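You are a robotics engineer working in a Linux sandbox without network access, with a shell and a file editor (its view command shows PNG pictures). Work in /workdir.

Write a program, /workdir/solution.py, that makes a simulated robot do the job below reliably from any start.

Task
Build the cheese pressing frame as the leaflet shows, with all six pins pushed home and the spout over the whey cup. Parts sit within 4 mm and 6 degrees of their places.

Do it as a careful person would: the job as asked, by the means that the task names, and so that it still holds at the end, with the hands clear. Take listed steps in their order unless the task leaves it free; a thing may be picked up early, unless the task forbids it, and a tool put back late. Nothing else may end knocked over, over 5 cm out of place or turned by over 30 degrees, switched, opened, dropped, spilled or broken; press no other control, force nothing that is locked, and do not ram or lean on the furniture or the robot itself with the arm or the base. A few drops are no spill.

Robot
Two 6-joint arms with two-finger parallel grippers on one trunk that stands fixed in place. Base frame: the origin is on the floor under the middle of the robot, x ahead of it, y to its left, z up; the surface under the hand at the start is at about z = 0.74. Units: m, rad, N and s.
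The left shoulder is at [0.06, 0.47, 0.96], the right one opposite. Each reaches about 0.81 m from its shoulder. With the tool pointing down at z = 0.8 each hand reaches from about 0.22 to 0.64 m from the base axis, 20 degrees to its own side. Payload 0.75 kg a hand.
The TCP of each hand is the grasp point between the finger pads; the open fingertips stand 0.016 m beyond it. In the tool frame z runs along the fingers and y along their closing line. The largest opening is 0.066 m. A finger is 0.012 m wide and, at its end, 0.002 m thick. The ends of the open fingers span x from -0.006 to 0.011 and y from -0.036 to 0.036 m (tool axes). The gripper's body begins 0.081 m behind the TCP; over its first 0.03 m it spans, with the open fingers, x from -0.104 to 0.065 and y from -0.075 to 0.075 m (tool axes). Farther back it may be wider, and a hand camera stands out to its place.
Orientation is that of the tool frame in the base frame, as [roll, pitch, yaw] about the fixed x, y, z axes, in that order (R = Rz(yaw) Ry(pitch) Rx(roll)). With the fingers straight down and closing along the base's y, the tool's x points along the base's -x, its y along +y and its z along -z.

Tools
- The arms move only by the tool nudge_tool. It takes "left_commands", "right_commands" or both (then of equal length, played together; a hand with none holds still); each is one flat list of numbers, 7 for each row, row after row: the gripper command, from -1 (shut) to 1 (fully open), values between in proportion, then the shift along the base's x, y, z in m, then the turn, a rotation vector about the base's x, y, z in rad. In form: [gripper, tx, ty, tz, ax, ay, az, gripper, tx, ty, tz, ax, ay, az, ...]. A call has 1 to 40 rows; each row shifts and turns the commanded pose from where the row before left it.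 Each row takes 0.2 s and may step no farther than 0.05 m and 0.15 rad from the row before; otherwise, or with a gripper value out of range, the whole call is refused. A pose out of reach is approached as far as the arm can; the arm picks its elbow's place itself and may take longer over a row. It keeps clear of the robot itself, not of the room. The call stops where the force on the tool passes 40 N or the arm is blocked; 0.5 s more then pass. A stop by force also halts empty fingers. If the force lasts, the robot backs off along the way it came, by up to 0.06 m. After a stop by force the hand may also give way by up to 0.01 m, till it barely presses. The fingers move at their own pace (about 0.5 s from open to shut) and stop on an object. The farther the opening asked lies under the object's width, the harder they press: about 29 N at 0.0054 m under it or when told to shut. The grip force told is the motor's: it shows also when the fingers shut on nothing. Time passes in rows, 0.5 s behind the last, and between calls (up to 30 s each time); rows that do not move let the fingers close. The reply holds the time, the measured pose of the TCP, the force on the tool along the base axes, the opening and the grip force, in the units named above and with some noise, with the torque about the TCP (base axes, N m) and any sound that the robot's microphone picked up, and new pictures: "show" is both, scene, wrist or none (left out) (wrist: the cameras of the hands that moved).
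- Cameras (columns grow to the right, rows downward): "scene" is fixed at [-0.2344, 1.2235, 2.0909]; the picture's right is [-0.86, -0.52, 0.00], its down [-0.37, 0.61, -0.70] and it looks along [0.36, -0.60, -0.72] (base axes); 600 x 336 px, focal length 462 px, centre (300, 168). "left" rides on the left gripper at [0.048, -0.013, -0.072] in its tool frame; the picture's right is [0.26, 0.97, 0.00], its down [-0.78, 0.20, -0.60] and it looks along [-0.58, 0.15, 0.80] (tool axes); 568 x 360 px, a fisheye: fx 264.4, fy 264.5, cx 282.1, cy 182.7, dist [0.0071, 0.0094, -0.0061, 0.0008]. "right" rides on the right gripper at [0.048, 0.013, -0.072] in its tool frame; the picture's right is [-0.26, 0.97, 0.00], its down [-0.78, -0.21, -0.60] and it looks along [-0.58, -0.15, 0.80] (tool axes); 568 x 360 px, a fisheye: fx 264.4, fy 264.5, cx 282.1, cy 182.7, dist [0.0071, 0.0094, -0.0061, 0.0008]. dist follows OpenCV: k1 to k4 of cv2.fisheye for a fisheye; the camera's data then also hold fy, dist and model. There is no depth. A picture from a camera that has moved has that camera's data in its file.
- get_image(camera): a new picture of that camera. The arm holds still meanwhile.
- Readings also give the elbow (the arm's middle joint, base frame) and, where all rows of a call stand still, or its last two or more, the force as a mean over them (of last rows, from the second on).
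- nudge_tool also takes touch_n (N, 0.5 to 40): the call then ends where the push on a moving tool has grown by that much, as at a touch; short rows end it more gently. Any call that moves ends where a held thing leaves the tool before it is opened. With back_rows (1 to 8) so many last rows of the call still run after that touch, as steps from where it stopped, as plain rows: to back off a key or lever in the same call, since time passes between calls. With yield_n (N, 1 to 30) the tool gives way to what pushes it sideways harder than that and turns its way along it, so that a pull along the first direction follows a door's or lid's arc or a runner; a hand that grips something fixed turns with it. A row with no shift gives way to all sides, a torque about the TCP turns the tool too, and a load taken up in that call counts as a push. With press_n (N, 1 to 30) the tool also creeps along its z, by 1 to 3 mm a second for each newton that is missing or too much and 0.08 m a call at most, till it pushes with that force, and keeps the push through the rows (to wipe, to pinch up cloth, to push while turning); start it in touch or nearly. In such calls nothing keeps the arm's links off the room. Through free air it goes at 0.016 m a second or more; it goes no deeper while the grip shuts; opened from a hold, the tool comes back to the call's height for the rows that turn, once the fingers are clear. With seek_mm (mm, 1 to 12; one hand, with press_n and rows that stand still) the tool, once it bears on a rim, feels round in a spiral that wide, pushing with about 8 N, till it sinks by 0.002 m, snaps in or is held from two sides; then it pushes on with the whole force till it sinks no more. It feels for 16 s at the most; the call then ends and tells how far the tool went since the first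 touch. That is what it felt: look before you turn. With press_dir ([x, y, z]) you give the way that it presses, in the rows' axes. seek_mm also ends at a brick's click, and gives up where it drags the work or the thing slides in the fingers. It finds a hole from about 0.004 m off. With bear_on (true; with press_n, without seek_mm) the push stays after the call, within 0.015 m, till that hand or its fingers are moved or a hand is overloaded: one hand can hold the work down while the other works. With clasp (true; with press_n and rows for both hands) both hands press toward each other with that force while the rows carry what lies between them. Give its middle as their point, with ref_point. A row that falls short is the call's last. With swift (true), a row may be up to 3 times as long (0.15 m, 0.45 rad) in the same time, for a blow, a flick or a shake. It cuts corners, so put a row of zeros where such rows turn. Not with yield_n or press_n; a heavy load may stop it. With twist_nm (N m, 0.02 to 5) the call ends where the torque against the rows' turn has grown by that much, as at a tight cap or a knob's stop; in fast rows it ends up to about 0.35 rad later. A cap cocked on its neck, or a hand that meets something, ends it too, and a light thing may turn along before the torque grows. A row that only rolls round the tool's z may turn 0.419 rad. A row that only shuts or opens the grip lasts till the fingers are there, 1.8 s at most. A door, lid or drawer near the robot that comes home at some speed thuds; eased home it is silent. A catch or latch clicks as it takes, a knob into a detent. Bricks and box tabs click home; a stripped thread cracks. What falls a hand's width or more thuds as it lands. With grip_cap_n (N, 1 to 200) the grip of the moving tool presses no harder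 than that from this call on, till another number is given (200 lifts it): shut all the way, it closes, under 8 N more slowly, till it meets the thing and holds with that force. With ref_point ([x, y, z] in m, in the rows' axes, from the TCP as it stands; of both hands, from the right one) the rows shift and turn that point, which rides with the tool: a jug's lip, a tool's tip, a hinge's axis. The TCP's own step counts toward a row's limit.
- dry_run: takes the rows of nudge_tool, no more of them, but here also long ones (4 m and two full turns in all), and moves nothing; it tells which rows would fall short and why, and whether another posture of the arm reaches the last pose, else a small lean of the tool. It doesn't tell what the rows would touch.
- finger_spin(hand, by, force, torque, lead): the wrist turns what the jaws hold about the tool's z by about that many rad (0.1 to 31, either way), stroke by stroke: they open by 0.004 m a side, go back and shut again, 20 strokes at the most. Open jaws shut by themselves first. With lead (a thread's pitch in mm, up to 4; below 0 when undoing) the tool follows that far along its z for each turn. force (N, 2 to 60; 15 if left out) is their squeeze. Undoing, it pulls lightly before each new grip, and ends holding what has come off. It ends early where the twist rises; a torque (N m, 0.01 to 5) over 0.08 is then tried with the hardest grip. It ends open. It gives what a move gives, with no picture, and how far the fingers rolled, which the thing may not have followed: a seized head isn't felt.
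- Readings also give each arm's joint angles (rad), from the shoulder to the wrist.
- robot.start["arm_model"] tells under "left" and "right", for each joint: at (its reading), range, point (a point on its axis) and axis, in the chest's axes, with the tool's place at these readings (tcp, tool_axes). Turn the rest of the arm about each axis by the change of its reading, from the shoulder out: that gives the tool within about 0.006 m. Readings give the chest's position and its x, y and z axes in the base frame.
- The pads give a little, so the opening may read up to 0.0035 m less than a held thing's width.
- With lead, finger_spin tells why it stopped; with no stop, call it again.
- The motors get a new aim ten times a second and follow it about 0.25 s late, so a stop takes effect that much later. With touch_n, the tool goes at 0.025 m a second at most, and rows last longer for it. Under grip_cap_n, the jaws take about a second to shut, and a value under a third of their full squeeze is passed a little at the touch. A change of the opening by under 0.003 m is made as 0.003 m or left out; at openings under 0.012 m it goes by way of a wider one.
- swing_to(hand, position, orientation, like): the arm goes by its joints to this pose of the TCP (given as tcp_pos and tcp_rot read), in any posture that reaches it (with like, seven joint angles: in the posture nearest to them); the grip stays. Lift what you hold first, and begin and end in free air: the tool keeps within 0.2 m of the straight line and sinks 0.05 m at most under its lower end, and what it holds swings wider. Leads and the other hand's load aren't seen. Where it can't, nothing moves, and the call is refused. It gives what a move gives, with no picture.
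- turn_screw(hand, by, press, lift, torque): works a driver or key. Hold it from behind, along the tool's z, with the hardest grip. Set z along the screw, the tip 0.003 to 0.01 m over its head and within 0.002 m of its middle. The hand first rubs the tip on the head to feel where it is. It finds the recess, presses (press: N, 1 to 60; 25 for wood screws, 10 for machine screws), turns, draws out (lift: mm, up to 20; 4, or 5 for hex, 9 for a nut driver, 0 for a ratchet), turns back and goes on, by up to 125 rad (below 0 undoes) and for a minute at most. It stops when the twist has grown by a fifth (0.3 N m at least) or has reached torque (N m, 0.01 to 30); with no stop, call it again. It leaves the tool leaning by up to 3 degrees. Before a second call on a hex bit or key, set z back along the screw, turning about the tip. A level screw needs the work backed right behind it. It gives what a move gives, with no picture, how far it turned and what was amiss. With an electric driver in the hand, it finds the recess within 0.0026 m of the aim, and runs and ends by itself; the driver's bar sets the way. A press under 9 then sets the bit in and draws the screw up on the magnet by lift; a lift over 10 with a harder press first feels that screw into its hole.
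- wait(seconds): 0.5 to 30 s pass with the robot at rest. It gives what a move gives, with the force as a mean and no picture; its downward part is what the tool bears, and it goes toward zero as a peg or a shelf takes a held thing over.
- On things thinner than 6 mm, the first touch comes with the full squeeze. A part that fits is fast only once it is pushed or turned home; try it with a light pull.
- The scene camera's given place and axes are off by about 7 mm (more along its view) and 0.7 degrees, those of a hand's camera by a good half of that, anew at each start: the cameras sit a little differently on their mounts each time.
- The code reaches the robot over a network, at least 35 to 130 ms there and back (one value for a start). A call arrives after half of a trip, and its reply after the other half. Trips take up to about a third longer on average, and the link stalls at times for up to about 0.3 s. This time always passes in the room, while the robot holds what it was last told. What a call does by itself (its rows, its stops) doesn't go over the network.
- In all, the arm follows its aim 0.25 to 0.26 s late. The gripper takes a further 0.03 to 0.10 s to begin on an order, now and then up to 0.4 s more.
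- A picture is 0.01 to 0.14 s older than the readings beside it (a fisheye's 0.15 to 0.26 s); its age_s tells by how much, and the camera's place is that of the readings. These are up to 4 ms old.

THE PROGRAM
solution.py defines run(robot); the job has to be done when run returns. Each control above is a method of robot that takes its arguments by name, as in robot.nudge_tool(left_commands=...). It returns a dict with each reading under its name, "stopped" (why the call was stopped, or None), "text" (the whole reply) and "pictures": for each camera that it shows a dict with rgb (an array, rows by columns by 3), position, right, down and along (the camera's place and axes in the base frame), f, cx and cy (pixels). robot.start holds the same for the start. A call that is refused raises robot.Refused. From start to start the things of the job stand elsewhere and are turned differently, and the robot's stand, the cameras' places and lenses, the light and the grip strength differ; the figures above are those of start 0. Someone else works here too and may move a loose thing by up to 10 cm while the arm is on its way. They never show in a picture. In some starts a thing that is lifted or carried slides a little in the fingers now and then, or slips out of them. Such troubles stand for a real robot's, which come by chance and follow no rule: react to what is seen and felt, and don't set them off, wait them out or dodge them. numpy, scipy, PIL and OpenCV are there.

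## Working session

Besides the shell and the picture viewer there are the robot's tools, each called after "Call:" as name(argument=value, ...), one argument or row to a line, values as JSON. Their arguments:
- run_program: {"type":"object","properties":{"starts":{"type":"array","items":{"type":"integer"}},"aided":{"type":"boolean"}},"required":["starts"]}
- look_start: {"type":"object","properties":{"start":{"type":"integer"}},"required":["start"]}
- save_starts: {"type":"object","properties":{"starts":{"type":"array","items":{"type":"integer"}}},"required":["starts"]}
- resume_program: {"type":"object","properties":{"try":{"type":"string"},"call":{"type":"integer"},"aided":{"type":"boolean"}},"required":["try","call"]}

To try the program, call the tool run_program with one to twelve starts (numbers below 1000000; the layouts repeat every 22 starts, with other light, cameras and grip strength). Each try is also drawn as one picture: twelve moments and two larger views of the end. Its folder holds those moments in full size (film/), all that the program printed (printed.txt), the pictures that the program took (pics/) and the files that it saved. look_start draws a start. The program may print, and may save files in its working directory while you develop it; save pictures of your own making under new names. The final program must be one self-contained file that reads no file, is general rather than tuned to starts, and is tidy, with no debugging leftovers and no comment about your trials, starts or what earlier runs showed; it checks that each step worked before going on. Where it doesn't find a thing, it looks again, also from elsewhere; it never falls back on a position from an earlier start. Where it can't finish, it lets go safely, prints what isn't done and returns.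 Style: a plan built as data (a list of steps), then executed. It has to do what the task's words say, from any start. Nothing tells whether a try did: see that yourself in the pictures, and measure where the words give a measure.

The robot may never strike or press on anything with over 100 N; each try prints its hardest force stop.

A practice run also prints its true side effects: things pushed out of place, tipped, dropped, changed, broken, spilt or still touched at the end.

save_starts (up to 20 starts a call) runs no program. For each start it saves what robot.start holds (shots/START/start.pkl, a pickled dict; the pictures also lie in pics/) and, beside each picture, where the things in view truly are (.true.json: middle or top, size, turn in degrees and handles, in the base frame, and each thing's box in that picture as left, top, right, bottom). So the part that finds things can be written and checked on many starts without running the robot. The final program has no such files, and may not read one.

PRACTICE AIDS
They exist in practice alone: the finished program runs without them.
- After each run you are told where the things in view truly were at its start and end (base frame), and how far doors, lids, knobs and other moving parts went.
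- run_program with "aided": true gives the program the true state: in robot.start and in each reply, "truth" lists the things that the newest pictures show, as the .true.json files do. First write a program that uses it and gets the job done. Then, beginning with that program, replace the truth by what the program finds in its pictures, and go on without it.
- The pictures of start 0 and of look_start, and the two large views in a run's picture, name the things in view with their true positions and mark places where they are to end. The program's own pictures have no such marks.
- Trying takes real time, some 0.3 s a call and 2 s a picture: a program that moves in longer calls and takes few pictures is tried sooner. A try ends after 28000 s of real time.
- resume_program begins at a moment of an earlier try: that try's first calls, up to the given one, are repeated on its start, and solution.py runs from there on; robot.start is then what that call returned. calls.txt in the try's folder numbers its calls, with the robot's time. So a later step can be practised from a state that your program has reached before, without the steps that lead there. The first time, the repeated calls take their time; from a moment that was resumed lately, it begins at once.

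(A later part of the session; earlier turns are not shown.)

```bash
cd /workdir; cat src/o_fitter.py
```

```text
# ---------------------------------------------------------------- handling parts

class Fitter(Lookout):
    """The skills that take a part, set it down and fit it."""

    SQUEEZE = {"cup": 14}
    HEAVY = ("large weight", "middling weight")

    def __init__(self, robot):
        super().__init__(robot)
        self.parts = {}     # what is in its place, by name

    def poses(self):
        """Where each part is, or will be once it is fitted."""
        poses = {name: self.belief.pose(thing) for name, thing in self.parts.items()}
        for step in PLAN:
            if step.name not in poses:
                poses[step.name] = seat_of(step, poses).pose
        return poses

    def seat(self, step, height=0.0, anchor=None):
        return seat_of(step, self.poses(), tuple(self.parts.values()), height, anchor)

    def sight(self, side, thing):
        """Looks at a loose thing, which has to be about where it was thought to be."""
        before = thing.pose
        self.belief.loosen(thing, spread([0.7 * MM, 0.7 * MM, 0.2 * MM], [0.2 * DEG, 0.2 * DEG, 1 * DEG]))
        shown = self.look(side).get(thing)
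        moved = farthest(thing.shape, before, thing.pose)
        if shown is False and not thing.fitted or moved > 8 * MM:
            thing.lost = shown is False and (thing.lost or moved < 2 * MM)
            raise Setback(f"the {thing.kind} is not where it was")
        return shown

    def holding(self, thing):
        gap = self.belief.limbs[thing.holder].gap
        return max(thing.grip.width - 4.5 * MM, 1 * MM) < gap < thing.grip.width + (7 if thing.grip.makeshift else 3) * MM

    def check_grip(self, thing):
        if not self.holding(thing):
            raise Setback(f"the jaws stand at {self.belief.limbs[thing.holder].gap / MM:.1f} mm on the {thing.kind}")

    def take(self, thing, pick):
        """Grips a part."""
        belief, hand, grip = self.belief, self.use(pick.side), pick.grip

        def grasp():
            return thing.pose @ pick.symmetry @ grip.tool

        hand.travel_to(backed(grasp(), BACK_OFF))
        roomy = Scene(belief, hand.side).room(hand.limb.joints + hand.limb.offsets, MAX_GAP)[1] > 3 * MM
        if roomy and hand.opening < MAX_GAP:
            hand.jaws(MAX_GAP)
        shown = self.sight(hand.side, thing)
        hand.jaws(pick.gap)
        hand.glide(backed(grasp(), 22 * MM))
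        if not (self.sight(hand.side, thing) or shown or thing.fitted):
            thing.lost = True
            raise Setback(f"the {thing.kind} does not show")
        hand.glide(backed(grasp(), 12 * MM))
        for goal in backed(grasp(), 5 * MM), grasp(), grasp():
            if np.linalg.norm(hand.miss(goal, carry(goal, grip.pad))) > (1.2 if grip.makeshift else 1.8) * MM:
                hand.steer(goal, carry(goal, grip.pad), goal[:3, 2])
        hand.jaws(0.0, grip_cap_n=self.SQUEEZE.get(thing.kind, 200))
        thing.pose, fitted = thing.pose @ pick.symmetry, thing.fitted
        belief.attach(thing, hand.side, grip)
        if not self.holding(thing):
            thing.fitted = fitted
            self.let_go(thing, KINDS[thing.kind].doubt(4 * MM), pick.gap)
            raise Setback(f"the jaws have not caught the {thing.kind}")

    def draw(self, thing, berth):
        """Draws a held part out of its berth. An arm that is stretched out may not lift a heavy one, so that is pulled nearer first."""
        hand = self.hands[thing.holder]
        if thing.kind in self.HEAVY and not berth.mates and np.linalg.norm((berth.pose[:3, 3] - hand.limb.chain.shoulder)[:2]) > 0.65:
            hand.pull_in()
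        hand.glide(shifted(hand.limb.tool(), (berth.depth + STAND_OFF) * berth.way))
        self.check_grip(thing)

    def watch(self, thing, slip=1.0, side=None):
        """Looks how a part sits in the fingers now, with the same hand unless a side is given."""
        tool = self.belief.limbs[thing.holder].tool()
        back = leverage(carry(tool, thing.grip.pad), self.belief.pose(thing)[:3, 3])
        swinging = spread(0, (0, 0, 2.5 * DEG * (thing.kind == "dish")), self.belief.pose(thing)[:3, :3])
        sliding = back @ (spread(np.array([1, 0.15, 1]) * MM, np.array([0.3, 2, 0.3]) * DEG, tool[:3, :3]) + swinging) @ back.T
        self.belief.loosen(thing, slip ** 2 * sliding)
        return self.look(side or thing.holder, slacks={thing: 36 * sliding}).get(thing)

    def tool_for(self, thing, pose):
        return pose @ inverse(thing.pose)

    def bring(self, thing, berth):
        """Carries a held part to where it stands off from a berth."""
        hand = self.use(thing.holder)
        for _ in range(3):
            grip = replace(thing.grip, tool=inverse(thing.pose))
            hold = holds(Scene(self.belief, hand.side, alone=True), thing.kind, berth, [grip], False).get(grip)
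            if hold is None:
                raise Setback(f"the {thing.kind} cannot be placed as it is held")
            before = thing.pose = thing.pose @ inverse(hold.symmetry)
            hand.travel_to(self.tool_for(thing, shifted(berth.pose, (berth.depth + STAND_OFF) * berth.way)))
            self.check_grip(thing)
            self.watch(thing, 2.0)
            if farthest(thing.shape, before, thing.pose) < 6 * MM:
                return

    def let_go(self, thing, cov, opening=None):
        hand = self.hands[thing.holder]
        self.belief.detach(thing, cov)
        hand.jaws(opening or opening_for(thing.grip.width))
        hand.back_off(BACK_OFF)
        return hand

    def put(self, thing, spot):
        """Sets a held part down on the table."""
        hand = self.hands[thing.holder]
        self.bring(thing, spot)
        hand.glide(self.tool_for(thing, shifted(spot.pose, 8 * MM * EZ)))
        bodies = Body(thing.shape, self.belief.pose(thing)), self.belief.hand_bodies(hand.side)[0]
        lowest = min(carry(body.pose, body.shape.skeleton)[:, 2].min() for body in bodies)
        hand.push(shifted(hand.limb.tool(), (TABLE - lowest) * EZ), -0.7 * EZ)
        hand.relax()
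        self.let_go(thing, KINDS[thing.kind].doubt(2 * MM) + spread(1 * MM, 1 * DEG))
        self.look(hand.side)

    def height(self, thing, step, mouth=None):
        """How far a part stands out from its seat: on the whole, or at one mouth."""
        seat, tips = self.seat(step), np.array([one.tip for one in step.mouths if mouth in (None, one)]) * MM
        return ((carry(self.belief.pose(thing), tips) - carry(seat.pose, tips)) @ seat.way).mean()

    def line(self, thing, step, mouth, aside=np.zeros(3)):
        """For any height, the tool's pose that holds a part in line with a mouth, and where the part's tip is then."""
        def at(height):
            pose = shifted(self.seat(step, height, mouth).pose, aside)
            return self.tool_for(thing, pose), carry(pose, np.array(mouth.tip) * MM)

        return at

    def enter(self, thing, step, mouth):
        """Lines a part up with a mouth and starts it in. Where it meets the rim, it tries a little to each side, against its slip first."""
        hand, depth, way, gripped = self.hands[thing.holder], mouth.depth * MM, self.seat(step).way, thing.pose
        pin, lever, bar = (thing.kind == kind for kind in ("pin", "lever", "guide bar"))
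        over, inside = depth + (4 if pin else 3) * MM, max(depth - (15 if pin else 8) * MM, -1 * MM)
        enough, outer, slip = min(inside + 4 * MM, (depth + inside) / 2), step.mouths[0].depth * MM, np.zeros(3)
        for attempt, (back, aside) in enumerate(((0, 0), (1, 0), (0, 1), (0, -1), (-1, 0), (0, 0)) * (1 + lever)):
            line = self.line(thing, step, mouth, (aside * np.cross(way, slip) - back * slip) * (2 if pin else 0.5 if lever else 0.9) * MM)
            ready = line(over)[0]
            if bar and mouth is step.mouths[0]:     # it hides the posts until it is held aside
                hand.glide(shifted(ready, np.array([-45, 0, 14]) * MM))
                self.unsettle()
                self.watch(thing)
            run_up = hand.run_up(ready, 12 * MM * way) if mouth is step.mouths[0] else min(10 * MM, (outer - over) / 4) * way
            hand.glide(shifted(ready, run_up), 4 * MM)
            self.watch(thing, 1.0 if attempt else 0.5)
            if step.helped:
                self.steady(self.parts["lever"])
            hand.close_in(*line(over), way, (0.45, 0.55, 1), (0.9 if pin else 0.65) * MM)
            if lever or bar:        # they would turn in the jaws at a firm push
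                hand.dip(line, way, enough - 1.5 * MM)
            elif hand.slide(line, way, inside, 4 if pin else 2.5, pin) > enough and attempt and depth > 10 * MM and not pin:
                hand.relax()
                hand.seek(-way, 8)
            if not pin:
                self.watch(thing)
            height = self.height(thing, step, mouth)
            if height < enough:
                return
            if not attempt:
                slip = unit(-hand.miss(*line(height)) * (EX if lever else 1))
            hand.relax()
            self.unsettle()
            if abs(step_to(gripped, thing.pose)[4]) > 12 * DEG:
                break
        hand.glide(shifted(hand.limb.tool(), (outer + STAND_OFF - height) * way))
        thing.grip = replace(thing.grip, makeshift=True)
        raise Setback(f"the {thing.kind} does not go in")

    def hold_up(self, lever):
        """Takes the tipped lever in the right hand and raises it, while the left hand's camera looks on."""
        planner, grips, raised = Planner(self.belief, lever), {"right": steadying_grips()}, replace(self.seat(RAISED), depth=-20 * MM)
        pick = cheapest(planner.serve(replace(raised, pose=lever.pose), True, grips), planner.serve(raised, False, grips))[1]
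        if pick is None:
            raise Setback("the right hand cannot get at the lever")
        self.take(lever, pick)
        self.watch(lever)
        self.inspect("left", carry(raised.pose, [0, 0.05, 0.01]), 0.2, 20, axis=FRONT)
        self.steady(lever)

    def steady(self, lever):
        """Brings the hole of the lever that is held up in line with the post's, as the left hand's camera sees it."""
        hand, line = self.hands["right"], self.line(lever, RAISED, RAISED.mouths[-1])
        with contextlib.suppress(Setback):
            for slack in (1, 1, 1.2, 1.4, 1.7, 2.2):
                miss, droop = hand.miss(*line(0)), step_to(hand.limb.tool(), line(0)[0])[3]
                if abs(miss[1]) < slack * MM and -1.3 * slack * MM < miss[2] < 3 * MM and droop > -2 * DEG:
                    return
                if abs(droop) > 1 * DEG:
                    hand.push(line(2 * MM)[0], -0.1 * EZ)
                hand.close_in(*line(-1 * MM), EX, (), 0.7 * MM)
                self.watch(lever, 1.0, "left")
        self.lower(lever, TIPPED)
        raise Setback("the lever does not line up with the post")

    def lower(self, lever, step):
        """Lets the lever down, and lets go of it. The step tells how it should lie then."""
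        with contextlib.suppress(Setback):
            self.hands["right"].push(self.tool_for(lever, self.seat(step, 2 * MM).pose), -0.1 * EZ)
        self.release(lever, step)

    def unsettle(self):
        """The parts have some play in their seats, and may have shifted at a touch."""
        for part in self.parts.values():
            if part.kind != "base":
                sinking = 1.5 * MM if part.kind == "peg" or "weight" in part.kind else 0.1 * MM
                self.belief.loosen(part, spread([0.3 * MM, 0.3 * MM, sinking], 0.5 * DEG))

    def engaged(self, thing, step):
        """Whether a part is well inside its outer mouth."""
        height, mouth = self.height(thing, step), step.mouths[0]
        tip, seat = np.mean([one.tip for one in step.mouths], 0) * MM, self.seat(step, height)
        aside = np.cross(carry(self.belief.pose(thing), tip) - carry(seat.pose, tip), seat.way)
        return -8 * MM < height < (mouth.depth - 6) * MM and mouth.depth > 10 and np.linalg.norm(aside) < 5 * MM

    def fit(self, thing, step):
        """Brings a held part into its seat, mouth by mouth."""
        hand, seat = self.hands[thing.holder], self.seat(step)
        if self.engaged(thing, step):
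            thing.pose = thing.pose @ max(GRIPS[thing.kind][1], key=lambda turned: np.sum((self.belief.pose(thing) @ turned * seat.pose)[:3, :3]))
        else:
            self.bring(thing, seat)
        pin = thing.kind == "pin"
        for mouth, following in zip(step.mouths, step.mouths[1:] + (None,)):
            if self.height(thing, step, mouth) > mouth.depth * MM - 3 * MM:
                self.enter(thing, step, mouth)
            goal = (following.depth + 20 if following else 0.5 if pin else -1) * MM
            if self.height(thing, step) > goal + 2.5 * MM:
                hand.slide(self.line(thing, step, mouth), seat.way, goal, 7, pin, 1.2 * MM)

    def release(self, thing, step):
        """Lets go of a part in its seat."""
        self.parts.pop(step.name, None)
        self.hands[thing.holder].relax()
        if thing.kind != "pin":
            self.watch(thing)
        height = max(self.height(thing, step), 0) * (thing.kind == "pin")
        hand = self.let_go(thing, np.zeros((6, 6)))
        self.unsettle()
        thing.fitted = True
        self.finish(hand, thing, step, height)

    def finish(self, hand, thing, step, height, pokes=((1.2, 3), (2.2, 5), (3, 8))):
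        """Makes sure that a part is in its seat. A pin that stands out by more than a limit (mm) is poked with the force beside it."""
        sure = self.review(hand, thing, step, height)
        for limit, force in pokes:
            if thing.kind == "pin" and self.engaged(thing, step) and (not sure or self.height(thing, step) > limit * MM):
                self.review(self.poke(thing, step, force), thing, step, 1 * MM)
                sure = True
        if self.flaw(thing, step) > 1:
            raise Setback(f"the {thing.kind} is not in its place")
        self.parts[step.name] = thing

    def poke(self, thing, step, force):
        """Pushes a pin home by its knob, with the fingers shut."""
        seat, out = self.seat(step), max(self.height(thing, step), 0)
        end = carry(seat.pose, KNOB_END)
        side, home = prod(self.belief, thing, end, seat, out + 14 * MM)
        if side is None:
            raise Setback("no fingertip can get at the pin")
        hand = self.use(side)

        def line(height):
            return shifted(home, height * seat.way), end + height * seat.way

        hand.jaws(0.0)
        hand.travel_to(line(out + 14 * MM)[0])
        self.look(side)
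        hand.close_in(*line(out + 4 * MM), seat.way, (0.6, 1), 1.5 * MM)
        for push in np.linspace(1, force, 4):
            hand.push(line(out - 1 * MM)[0], -push * seat.way)
            out = max(-hand.miss(*line(0)) @ seat.way, -3 * MM)
        hand.relax()
        hand.steer(*line(10 * MM), seat.way)
        hand.back_off(40 * MM)
        hand.jaws(0.5 * MAX_GAP)
        self.unsettle()
        return hand

    def flaw(self, thing, step):
        """How far a part is from its seat, as a share of what will do. If it seems too deep, its mate lies lower than was thought."""
        deep = np.clip(self.height(thing, step), -5 * MM, 0) * (len(step.mouths) == 1)
        seat, centre = self.seat(step, deep).pose @ (SAG if thing.kind == "pin" else np.eye(4)), thing.shape.ball[0]
        angle = turn_of(thing.pose[:3, :3] @ seat[:3, :3].T)
        if len(GRIPS[thing.kind][1]) > 2:
            angle = np.cross(angle, seat[:3, 0 if thing.kind == "pin" else 2])
        shift = np.linalg.norm(carry(thing.pose, centre) - carry(seat, centre))
        return max(shift / (3.5 * MM), np.linalg.norm(angle) / ((7 if thing.kind == "pin" else 4) * DEG))

    def outlook(self, hand, thing):
        """The side, the direction and the leeway (degrees) of the view that best shows whether a part is in its seat."""
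        if thing.kind == "lever":
            return self.nearer(thing.pose[:3, 3] + 0.1 * EY), FRONT, 20
        if thing.kind == "pin":
            return hand.side, unit(EZ - 0.7 * hand.limb.chain.sign * EY), 18
        return hand.side, EZ, 25 if thing.kind == "dish" else 55

    def review(self, hand, thing, step, height):
        """Looks at a part that should stand out from its seat by about a height.

        If it is not there, it is looked for where it was let go of, and then on the table.
        """
        seat, tried, (pin, dish, lever) = self.seat(step, height), [], (thing.kind == kind for kind in ("pin", "dish", "lever"))
        pose, left, mate = seat.pose @ (SAG if pin else np.eye(4)), thing.pose, self.parts[step.mouths[0].mate]
        axes, target = np.column_stack([*across(seat.way), seat.way]), carry(pose, SPOUT if dish else thing.shape.ball[0])
        doubt = spread(np.array([0.6, 0.6, 2]) * MM, np.array([1.5, 1.5, 6 if dish else 1.5]) * DEG, axes)
        self.belief.tie(thing, mate, pose, doubt + lever * spread((0, 2 * MM, 0), (5 * DEG, 0, 0)))
        slack, anew = spread(np.array([2, 2, 8]) * MM, 4 * DEG, axes), pin or dish or lever
        shown = None if anew else self.look(hand.side, slacks={thing: slack}).get(thing)
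        for count in range(2 + anew):
            if not shown or not pin and 1 < self.flaw(thing, step) < 2:
                side, axis, within = self.outlook(hand, thing)
                seen = self.inspect(side, target, 0.15 + thing.shape.ball[1], within, tried, axis, slacks={thing: (1 + count) * slack})
                if not shown and seen.get(thing) is not None:
                    shown = seen[thing]
        if shown is False and farthest(thing.shape, left, pose) > 4 * MM:
            self.belief.tie(thing, mate, left, doubt)
            if self.study(thing.shape, left, slacks={thing: 2 * slack}).get(thing):
                return True
            self.belief.tie(thing, mate, pose, doubt)
        if shown is False:
            thing.lost = True
            self.find(thing.kind)
            if not thing.lost:
                raise Setback(f"the {thing.kind} has dropped out of its place")
            thing.lost = False
            print(f"{step.name}: it does not show clearly in its place, and lies nowhere else")
        return shown
```

```bash
cd /workdir; cat src/p_workshop.py src/m_plan.py; cat dev/x61.py; cat dev/tail.py
```

```text
# ---------------------------------------------------------------- working through the plan

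class Workshop(Fitter):
    """Chooses the next move toward the plan's first open step, and sorts out what goes wrong on the way."""

    TRIES = 16

    def open_steps(self):
        return [step for step in PLAN if step.name not in self.parts]

    def loose(self):
        return [thing for thing in self.belief.things if not (thing.lost or thing.kind in FIXED or thing in self.parts.values())]

    def neighbours(self, bodies, within):
        """The loose things near some bodies, the nearest first."""
        gaps = {thing: min(body.shape.distance(carry(inverse(body.pose) @ thing.pose, part_skin(thing.kind))).min() for body in bodies)
                for thing in self.loose() if not thing.holder}
        return sorted((thing for thing in gaps if gaps[thing] < within), key=gaps.get)

    def berth_of(self, thing):
        """Where a loose thing is: in the open, or some way into a seat."""
        pose = self.belief.pose(thing)
        for step in self.open_steps():
            if step.kind == thing.kind and self.engaged(thing, step):
                return replace(self.seat(step), pose=pose, depth=step.mouths[0].depth * MM - self.height(thing, step))
        return Berth(pose)

    def fittings(self, planner, step):
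        """The holds that can fit a step's part."""
        return {side: served for side, served in planner.fittings(self.seat(way_in(step))).items() if side == "left" or not step.helped}

    def plan(self, step, without=(), ghosts=()):
        """The best move that brings a part nearer to the step's seat."""
        things = [thing for thing in self.loose() if thing.kind == step.kind and thing not in without]
        things = [thing for thing in things if thing.holder] or [thing for thing in things if self.engaged(thing, step)] or things
        planners = [Planner(self.belief, thing, without, ghosts, self.berth_of(thing)) for thing in things]
        if not planners:
            return NO_MOVE
        fittings = self.fittings(planners[0], step)
        move = min((planner.direct(fittings) for planner in planners), key=cost_of)
        if move.cost > RELAY_COST + 0.8 and not planners[0].berth.mates and any(fittings.values()):
            planner = min(planners, key=Planner.ease)
            move = min(move, planner.relay(fittings), key=cost_of)
            if move.pick is None:
                move = planner.pass_on(easiest(fittings).side)
        return move

    def clearing(self, thing, without=(), shunned=()):
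        """A move that takes a loose thing away from the frame and from some other bodies."""
        centres = [self.parts["base"].pose[:3, 3]] + [carry(body.pose, body.shape.ball[0]) for body in shunned]

        def dislike(places):
            return sum(4 * np.clip(1 - np.linalg.norm((places - centre)[:, :2], axis=1) / 0.24, 0, 1) for centre in centres)

        planner = Planner(self.belief, thing, without, berth=self.berth_of(thing))
        fittings = self.fittings(planner, next(step for step in self.open_steps() if step.kind == thing.kind))
        move = planner.relay(fittings, dislike) if any(fittings.values()) else NO_MOVE
        return move if move.pick else planner.relay(None, dislike)

    def unblocked(self, plan, bodies):
        """The move that a plan gives or, where that is poor, one that clears away a neighbour of these bodies first."""
        move = plan(())
        if move.cost < POOR or any(thing.holder for thing in self.loose()):
            return move
        near = self.neighbours(bodies, 0.07)[:5]
        for without in [(thing,) for thing in near] + [near] * (len(near) > 1):
            freed = plan(without).cost + len(without) - 1
            for blocker in without:
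                if freed + RELAY_COST < move.cost:
                    clearing = self.clearing(blocker, shunned=bodies)
                    move = min(move, replace(clearing, cost=clearing.cost + freed), key=cost_of)
        return move

    def rescue(self, step):
        """A move that saves a loose thing from being shut in by the step's part, if one would be."""
        ghost = Body(SHAPES[step.kind], self.seat(step).pose)
        for thing in self.neighbours([Body(ghost.shape, frame([*ghost.pose[:2, 3], TABLE], ghost.pose[:3, :3]))], 0.13):
            if thing.kind != step.kind:
                later = Planner(self.belief, thing, ghosts=[(side, ghost) for side in SIDES]).ease()
                if later > POOR - RELAY_COST and Planner(self.belief, thing).ease() < later - 1:
                    move = self.clearing(thing)
                    if move.pick:
                        return move
        return None

    def next_move(self, step):
        """The next move toward a step. Before the lever is held up, its hole is cleared and a pin laid ready for the left hand."""
        move, ghosts = None if any(map(self.belief.held, SIDES)) else self.rescue(step), []
        if move:
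            return move
        if step.helped and not self.parts["lever"].holder:
            for thing in self.loose():
                if thing.kind == step.kind and not thing.holder and self.engaged(thing, step):
                    return self.clearing(thing)
            ghosts = [("left", Body(SHAPES["steadying hand"], self.seat(LEVEL).pose))]
        bodies = [Body(thing.shape, thing.pose) for thing in self.loose() if thing.kind == step.kind and not thing.holder]
        return self.unblocked(lambda without: self.plan(step, without, ghosts), bodies + [Body(SHAPES[step.kind], self.seat(step).pose)])

    def advance(self, step):
        """Makes one move toward a step."""
        belief = self.belief
        carried = next((thing for thing in self.loose() if thing.holder), None)
        if not carried:
            for kind in sorted({thing.kind for thing in belief.things if thing.lost}):
                self.find(kind, False)
        if not any(map(belief.held, SIDES)) and all(thing.kind != step.kind for thing in self.loose()):
            self.find(step.kind)
        move = self.next_move(step) if not carried or carried.kind == step.kind else NO_MOVE
        if carried and not move.pick:
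            move = self.clearing(carried)
        lever = self.parts["lever"] if step.helped else None
        if not move.pick:
            if lever and lever.holder:
                self.lower(lever, TIPPED)
            raise Setback(f"there is no way to bring the {step.kind}")
        if lever and not lever.holder and not move.spot:
            return self.hold_up(lever)
        thing, lying = move.thing, not move.thing.holder
        if lying:
            self.take(thing, move.pick)
        berth = self.berth_of(thing)
        if (move.spot or not self.engaged(thing, step)) and (lying or berth.mates):
            self.draw(thing, berth)
        if lying:
            self.watch(thing)
        if move.spot:
            return self.put(thing, move.spot)
        self.fit(thing, way_in(step))
        self.release(thing, step)
        if lever:
            self.test_pivot(lever, step)

    def test_pivot(self, lever, step):
        """Lets go of the lever, which stays level only if the pin has gone through it. If it has not, the step is open again."""
        try:
            self.lower(lever, LEVEL)
        except Setback:
            del self.parts[step.name]
            if self.engaged(lever, TIPPED):
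                self.parts["lever"] = lever
            raise

    def recover(self):
        """Takes stock of what the hands hold. What has shifted in the fingers will be set down and taken anew."""
        for side, hand in self.hands.items():
            thing = self.belief.held(side)
            if thing:
                thing.pose = thing.pose @ max(GRIPS[thing.kind][1], key=lambda turned: np.trace((thing.pose @ turned @ thing.grip.tool)[:3, :3]))
                hand.jaws(0.0)
                if hand.limb.gap < 1 * MM:
                    self.belief.detach(thing, spread(0.05, 1.0))
                    thing.lost = True
                    self.parts = {name: part for name, part in self.parts.items() if part is not thing}
                elif not self.holding(thing):
                    thing.grip = replace(thing.grip, width=hand.limb.gap + 1 * MM, makeshift=True)

    def work(self):
        """Carries out the open steps in their order."""
        tries = collections.Counter()
        while self.open_steps():
            step = self.open_steps()[0]
            tries[step.name] += 1
            if tries[step.name] > self.TRIES:
                raise Hopeless(f"the {step.name} could not be fitted")
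            try:
                self.advance(step)
            except Setback as setback:
                print(f"{step.name}: {setback}")
                self.recover()

    def recheck(self):
        """Looks at each pin once more, from the top down, since work higher up may shake a pin out a little."""
        for step in PLAN[::-1]:
            if step.kind == "pin":
                thing = self.parts[step.name]
                try:
                    self.finish(self.hands[self.nearer(thing.pose[:3, 3])], thing, step, 1 * MM, ((1.6, 4), (2.5, 7), (3.3, 10)))
                except Setback as setback:
                    print(f"{step.name}, at the last check: {setback}")

    def prepare(self):
        self.survey()
        self.parts["base"] = self.belief.of_kind("base")[0]

    def withdraw(self):
        """Sets down what the hands still hold, and takes them clear of the work."""
        for side, hand in self.hands.items():
            thing = self.belief.held(side)
            with contextlib.suppress(Setback):
                spot = thing in self.loose() and Planner(self.belief, thing).relay().spot
                if spot:
                    self.put(thing, spot)
            with contextlib.suppress(Setback):
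                if self.belief.held(side):
                    hand.sink()
            with contextlib.suppress(Setback):
                if self.belief.held(side):
                    self.let_go(thing, np.zeros((6, 6)))
                hand.park()


def run(robot):
    shop = Workshop(robot)
    try:
        shop.prepare()
        shop.work()
        shop.recheck()
    except Hopeless as trouble:
        print(f"Stopped, since {trouble}. Not done: {', '.join(step.name for step in shop.open_steps())}.")
    shop.withdraw()


# ---------------------------------------------------------------- the leaflet's steps

@dataclass
class Mouth:
    """An opening of a mate and the point of the part that goes into it, each in its own frame, and how deep (all in mm)."""
    mate: str
    at: tuple
    tip: tuple
    depth: float


@dataclass
class Step:
    """Fits a kind of part, from then on known by its name, into one or two mouths (the outer one first).

    During a helped step the right hand holds the lever up.
    """
    name: str
    kind: str
    mouths: tuple
    way: tuple = (0, 0, 1)
    helped: bool = False


def seat_step(kind, *mouths):
    return Step(kind, kind, mouths)


def pin_step(name, *holes, helped=False):
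    """Each hole is given by its part and its place on that part's near face."""
    return Step(name, "pin", tuple(Mouth(mate, at, (40, 0, 0), 40 - at[0] + holes[0][1][0]) for mate, at in holes), (-1, 0, 0), helped)


FOOT = (0, 0, 0)
PLAN = [
    seat_step("short post", Mouth("base", (0, -85, 56), FOOT, 36)),
    seat_step("tall post", Mouth("base", (0, 85, 56), FOOT, 36)),
    pin_step("right socket pin", ("base", (-16.5, -85, 42))),
    pin_step("left socket pin", ("base", (-16.5, 85, 42))),
    seat_step("cup", Mouth("base", (-96.7, 0, 9), FOOT, 6)),
    seat_step("dish", Mouth("base", (0, 0, 26), FOOT, 6)),
    seat_step("mould", Mouth("dish", (0, 0, 8.2), FOOT, 4.2)),
    seat_step("follower", Mouth("mould", (0, 0, 59.9), FOOT, 18)),
    seat_step("guide bar", Mouth("tall post", (0, 0, 194.6), (0, 85, 0.2), 79.8), Mouth("short post", (0, 0, 154.8), (0, -85, 0.2), 40)),
    pin_step("right bar pin", ("short post", (-10.6, 0, 142.2))),
    pin_step("left bar pin", ("tall post", (-10.6, 0, 142.2))),
    seat_step("plunger", Mouth("guide bar", (0, 0, 17.6), FOOT, 56.3)),
    seat_step("lever", Mouth("plunger", (0, -9.7, 118.8), (0, -9.7, 0), 25.5), Mouth("tall post", (0, -10.6, 194.6), (0, 74.4, 0), 10.5)),
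    pin_step("pivot pin", ("tall post", (-10.6, 0, 180.6)), helped=True),
    pin_step("plunger pin", ("plunger", (-9.7, 0, 104)), ("lever", (-5.4, 0, 10.8))),
    seat_step("peg", Mouth("lever", (0, -150.2, 20.6), FOOT, 15.2)),
    seat_step("large weight", Mouth("peg", (0, 0, 80.5), FOOT, 61.5)),
    seat_step("middling weight", Mouth("peg", (0, 0, 80.5), FOOT, 45.5)),
    seat_step("small weight", Mouth("peg", (0, 0, 80.5), FOOT, 29.5)),
]

# Without a pin the lever lies tipped. It comes in steeper still, one fork after the other, and is pressed down, turning in the jaws.
# For its pin it is raised till it bears on the tall post alone.
TIPPED = next(step for step in PLAN if step.name == "lever")
STEEP = seat_step("lever", *(replace(mouth, depth=depth) for mouth, depth in zip(TIPPED.mouths, (37, 17.3))))
RAISED, LEVEL = (seat_step("lever", Mouth("plunger", (0, 0, 118.8), (0, 0, 10.8), depth), Mouth("tall post", (0, 0, 194.6), (0, 85, 10.8), 14))
                 for depth in (9.6, 14))


def way_in(step):
    return STEEP if step is TIPPED else step


def seat_of(step, poses, mates=(), height=0.0, anchor=None):
    """The berth of a step's part, given the poses of the parts before it by name.

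    With a height it is that far out of its seat, and with an anchor exactly in line with that mouth.
    """
    rotation = poses[step.mouths[0].mate if len(step.mouths) == 1 else "base"][:3, :3]
    way, ends = np.array(step.way, float), []
    for mouth in step.mouths:
        inside = mouth.depth * MM - height
        ends.append(carry(poses[mouth.mate], np.array(mouth.at) * MM - way * max(inside, 0)) + rotation @ way * max(-inside, 0))
    ends, tips = np.array(ends), np.array([mouth.tip for mouth in step.mouths]) * MM
    if (tips != tips[0]).any():
        rotation = turn(np.cross(unit(rotation @ (tips[1] - tips[0])), unit(ends[1] - ends[0]))) @ rotation
    origins = ends - tips @ rotation.T
    origin = origins[[anchor is None or mouth.tip == anchor.tip for mouth in step.mouths]].mean(0)
    return Berth(frame(origin, rotation), rotation @ way, step.mouths[0].depth * MM, mates)
def work(self):
    b = self.belief; w = b.of_kind('large weight')[0]; hand = self.hands['right']
    move = Planner(b, w).relay(None, lambda p: 10 * np.abs(np.linalg.norm(p[:, :2] - [0.06, -0.47], axis=1) - 0.45)); say(brief(move))
    self.take(w, move.pick); self.draw(w, Berth(w.pose)); self.watch(w); low = hand.limb.tool(); print(low[:3, 3] * 1e3, hand.limb.joints * 100)
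    def attempt(tag, f):
        try: f(); print(tag, 'ok', hand.limb.joints[[1, 2, 4]] * 100)
        except Setback as e: print(tag, str(e)[:50], hand.limb.joints[[1, 2, 4]] * 100)
    for rep in range(3):
        hand.jaws(0.0); hand.jaws(0.0)
        attempt('peg', lambda: self.bring(w, Berth(frame([0.48, 0.05, 1.0]))))
        if hand.wary: attempt('peg2', lambda: self.bring(w, Berth(frame([0.48, 0.05, 1.0]))))
        for dz in (-20, 12, -12, 40):
            hand.jaws(0.0); attempt(f' {dz}', lambda: hand.glide(shifted(hand.limb.tool(), dz * MM * EZ)))
        attempt('low', lambda: hand.travel_to(shifted(low, -0.01 * EZ))); attempt('up', lambda: hand.glide(low))
    self.put(w, move.spot)
    CK[STATE['calls']] = pack(self); print('weight put at', STATE['calls'])
    p = b.of_kind('peg')[0]; pick = easiest(Planner(b, p).picks); self.take(p, pick); self.draw(p, Berth(p.pose)); hand = self.hands[pick.side]
    hand.glide(shifted(hand.limb.tool(), 0.015 * EZ)); hand.call([np.zeros(6)]); hand.opening = 0.03
    hand.call([np.array([0.0, 0.0, 0.01, 0, 0, 0]), np.array([-0.01, 0.01, 0.01, 0, 0, 0])] + [np.zeros(6)]); hand.aim = hand.band(hand.limb.joints)[0]
    self.recover(); self.find('peg'); CK[STATE['calls']] = pack(self); print('peg', STATE['calls'], p.lost, p.pose[:3, 2], p.pose[:3, 3] * 1e3)
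    move = Planner(b, p).relay(); say(brief(move))
    self.take(p, move.pick); self.draw(p, Berth(p.pose)); self.watch(p); self.put(p, move.spot)
    raise Until
Workshop.work = work


# ======== development wrapper
import pickle, time, zlib, base64, traceback, io, copy
np.set_printoptions(precision=1, suppress=True, linewidth=200)
LOG = []; CK = {}; STATE = dict(calls=0, depth=0, rt=0.0, pics=0)
def say(*a): LOG.append(dict(kind='say', call=STATE['calls'], text=' ' * STATE['depth'] + ' '.join(map(str, a))))
class Spy:
    def __init__(s, robot): s.robot = robot; s.start = robot.start; s.Refused = robot.Refused
    def __getattr__(s, name):
        f = getattr(s.robot, name)
        def g(**kw):
            t = time.time(); r = f(**kw); STATE['rt'] += time.time() - t; STATE['calls'] += 1
            e = dict(kind=name, rt=time.time() - t, call=STATE['calls'], kw=kw, r={k: v for k, v in r.items() if k not in ('pictures',) and (k != 'text' or r.get('stopped') or len(kw) > 1)})
            if name == 'get_image':
                p = dict(r['pictures'][kw['camera']]); p['rgb'] = cv2.imencode('.png', np.ascontiguousarray(p['rgb']))[1]; e['pic'] = p; STATE['pics'] += 1
            LOG.append(e); return r
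        return g
def pack(shop):
    b = shop.belief
    d = dict(cov=b.cov, limbs={s: {k: v for k, v in vars(l).items() if k != 'chain'} for s, l in b.limbs.items()},
             things=[{**vars(t), 'grip': t.grip and vars(t.grip)} for t in b.things], seen=np.packbits(b.table.seen), bare=np.packbits(b.table.bare),
             hands={s: {k: v for k, v in vars(h).items() if k not in ('robot', 'belief', 'limb')} for s, h in shop.hands.items()},
             parts={k: b.things.index(t) for k, t in shop.parts.items()}, calls=STATE['calls'], fresh=1, top=b.table.top, beyond=b.table.beyond and b.table.beyond[0].pose)
    return zlib.compress(pickle.dumps(d))
def unpack(shop, blob):
    d = pickle.loads(zlib.decompress(blob)); b = shop.belief; b.cov = d['cov']
    for s in SIDES: vars(b.limbs[s]).update(d['limbs'][s]); vars(shop.hands[s]).update({k: v for k, v in d['hands'][s].items() if k != 'play' or d.get('fresh')})
    b.things = []
    for t in d['things']:
        x = Thing(t['kind'], t['pose'], t['slot']); vars(x).update(t); x.grip = t['grip'] and Grip(**t['grip']); b.things.append(x)
    for k in ('seen', 'bare'): setattr(b.table, k, np.unpackbits(d[k])[:b.table.seen.size].reshape(b.table.seen.shape).astype(bool))
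    if b.of_kind('base'): b.table.place_fixtures(b.of_kind('base')[0].pose[:3, 3]); b.table.outline(b.known()); b.table.top, b.table.beyond = (d['top'], [Body(SHAPES['neighbour'], d['beyond'])]) if d.get('top') is not None else (b.table.top, b.table.beyond)
    shop.parts = {k: b.things[i] for k, i in d['parts'].items()}; STATE['calls'] = d['calls']
def brief(x):
    if isinstance(x, Hand): return x.side
    if isinstance(x, (Thing, Step)): return x.kind
    if isinstance(x, Mouth): return '@' + x.mate
    if isinstance(x, Hold): return f'{x.side} c{x.cost:.1f}+{x.grip.cost:.1f} w{x.grip.width*1e3:.0f} gap{x.gap*1e3:.0f} z{np.round(x.grip.tool[:3,2]*100).astype(int)} x{np.round(x.grip.tool[:3,0]*100).astype(int)} at{np.round(x.grip.tool[:3,3]*1e3).astype(int)}' + ' MK' * x.grip.makeshift
    if isinstance(x, Berth): return str(x.pose[:3, 3] * 100)
    if isinstance(x, Move): return 'NO MOVE' if x.pick is None else f'move {x.thing.kind} {x.cost:.1f}' + (' via ' + brief(x.spot) if x.spot else '')
    if isinstance(x, dict): return ' '.join(t.kind.replace(' ', '')[:6] + '-' * (not v) for t, v in x.items() if v is not None)
    if isinstance(x, (float, np.floating)): return f'{x*1e3:.1f}m' if abs(x) < 0.1 else f'{x:.2f}'
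    if isinstance(x, np.ndarray): return str(x * 100) if x.shape == (3,) else ''
    if isinstance(x, (list, tuple)): return '(' + ' '.join(map(brief, x)) + ')' if isinstance(x, tuple) else ''
    return str(x)
def traced(cls, name, extra=None, pre=False):
    f = getattr(cls, name)
    def g(self, *a, **k):
        head = name + ' ' + ' '.join(map(brief, a if name in ('take', 'put', 'next_move', 'jaws') else a[2:3] if name == 'slide' else ()))
        if pre: say(head); head = '/' + name
        STATE['depth'] += 1
        try: r = f(self, *a, **k)
        except Exception as e:
            STATE['depth'] -= 1; say(head, '!!', repr(e)[:150]); raise
        STATE['depth'] -= 1
        if pre is None and STATE['depth'] > 1: return r
        if not pre or r is not None or extra: say(head, '->', brief(r), extra(self, *a) if extra else '')
        return r
    setattr(cls, name, g)
_look = Lookout.look
def look(self, side, *a, **k):
    b = self.belief; n = [t for t in b.things if not t.lost]; before = pack(self) if KEEP_LOOKS else None; held = b.held(side); h0 = held and held.pose; t0 = b.limbs[side].tool()
    r = _look(self, side, *a, **k)
    LOG.append(dict(kind='snap', call=STATE['calls'], side=side, before=before, camera=b.camera(side), tools={s: (l.tool(), l.gap) for s, l in b.limbs.items()},
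                    things=[(t.kind, b.pose(t), r.get(t), t.holder) for t in b.things if not t.lost]))
    say('look', side[0], sum(v is True for v in r.values()), *['-' + t.kind for t, v in r.items() if v is False], *([f'held:{r.get(held)}'] if held else []), *['NEW ' + t.kind for t in b.things if not t.lost and t not in n], *['LOST ' + t.kind for t in n if t.lost],
        'dtool', step_to(t0, b.limbs[side].tool())[:3] * 1e3, *(['dheld', step_to(h0, held.pose) * [1e3, 1e3, 1e3, 57, 57, 57]] if held else []))
    return r
Lookout.look = look
_drive = Hand.drive
def drive(self, rows, ways=None):
    e = dict(kind='drive', side=self.side, q0=self.limb.joints.copy(), centre0=self.bias.copy(), aim=self.aim.copy(), n=len(rows), ways=ways)
    _drive(self, rows, ways); e.update(q1=self.limb.joints.copy(), centre1=self.bias + e['aim'] - self.aim, bias=self.bias.copy(), call=STATE['calls']); LOG.append(e)
Hand.drive = drive
def lastF(s):
    r = next(e for e in LOG[::-1] if e['kind'] == 'nudge_tool')['r']; return f"F{np.array(r[s + '_wrist_force'])}"
def err(self, goal, point=None, *a):
    t = self.limb.tool(); point = goal[:3, 3] if not isinstance(point, np.ndarray) else point
    return f"err{leverage(goal[:3, 3], point) @ step_to(goal, t) * [1e3, 1e3, 1e3, 57, 57, 57]}"
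def seated(self, thing, step, *a):
    if thing.holder: return ''
    st = self.seat(step); c = thing.shape.ball[0]; d = step_to(st.pose, thing.pose)
    return f"off{(carry(thing.pose, c) - carry(st.pose, c)) * 1e3} rot{d[3:] * 57} h{self.height(thing, step) * 1e3:.1f}"
for _n in ('take', 'put', 'bring', 'survey', 'enter'): traced(Workshop, _n, pre=True)
traced(Workshop, 'review', lambda s, h, t, st, *a: seated(s, t, st))
for _n in ('fit',): traced(Workshop, _n, pre=True)
for _n in ('next_move',): traced(Workshop, _n)
traced(Workshop, 'steady', pre=True); traced(Workshop, 'hold_up', pre=True); traced(Workshop, 'lower', pre=True); traced(Hand, 'slide'); traced(Workshop, 'poke', pre=True)
traced(Hand, 'push', lambda s, g, f: f'{np.linalg.norm(f):.1f}N ' + err(s, g))
traced(Hand, 'jaws', lambda s, *a: f'{s.limb.gap*1e3:.1f}')
for _n in ('steer', 'glide', 'travel_to'): traced(Hand, _n, err)
traced(Hand, 'escape', pre=True); traced(Hand, 'dip', pre=True)
traced(Hand, 'seek', lambda s, *a: ' '.join(l[:90] for l in LOG[-1]['r']['text'].split('\n') if 'touch' in l or 'stopped' in l))
_advance = Workshop.advance
class Until(Exception): pass
def advance(self, step):
    if UNTIL in self.parts: raise Until
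    CK[STATE['calls']] = pack(self); say('==== STEP', step.name, 'call', STATE['calls']); STEPLOG.append(f"{step.name.replace(' ', '')[:9]}@{STATE['calls']}")
    try: _advance(self, step); STATE['noway'] = 0
    except Setback as e:
        say('SETBACK', e); STATE['noway'] = STATE.get('noway', 0) + 1 if 'no way' in str(e) else 0
        if STATE['noway'] >= 2: print(step.name, e); raise Until
        raise
Workshop.advance = advance; STEPLOG = []
def run(robot):
    t0 = time.time(); spy = Spy(robot)
    if RESUME:
        pictures = dict(robot.start.get('pictures') or {})
        for s in SIDES: pictures[s] = dict(rgb=np.zeros((8, 8, 3)), f=1, cx=0, cy=0, position=[0, 0, 0], right=EX, down=EY, along=EZ)
        spy.start = {**START, 'pictures': pictures}
    LOG.append(dict(kind='start', start={k: v for k, v in spy.start.items() if k != 'pictures'}))
    shop = Workshop(spy)
    try:
        if RESUME: unpack(shop, base64.b64decode(RESUME))
        else: shop.prepare()
        try: shop.work(); CK[STATE['calls']] = pack(shop); say('==== RECHECK'); STEPLOG.append(f"recheck@{STATE['calls']}"); shop.recheck()
        except Hopeless as e: print('HOPELESS', e)
        CK[STATE['calls']] = pack(shop); shop.withdraw()
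    except Until: pass
    except Exception:
        print(traceback.format_exc()[-500:])
    CK[STATE['calls']] = pack(shop)
    print(f"calls {STATE['calls']} pics {STATE['pics']} real {time.time() - t0:.0f} s, in calls {STATE['rt']:.0f} s; {' '.join(STEPLOG)}")
    pickle.dump(dict(log=LOG, ck=CK), open('log.pkl', 'wb'))
    open('trace.txt', 'w').write(''.join(f"{e['call']} {e['text']}\n" for e in LOG if e['kind'] == 'say'))
Workshop.TRIES = 10
```

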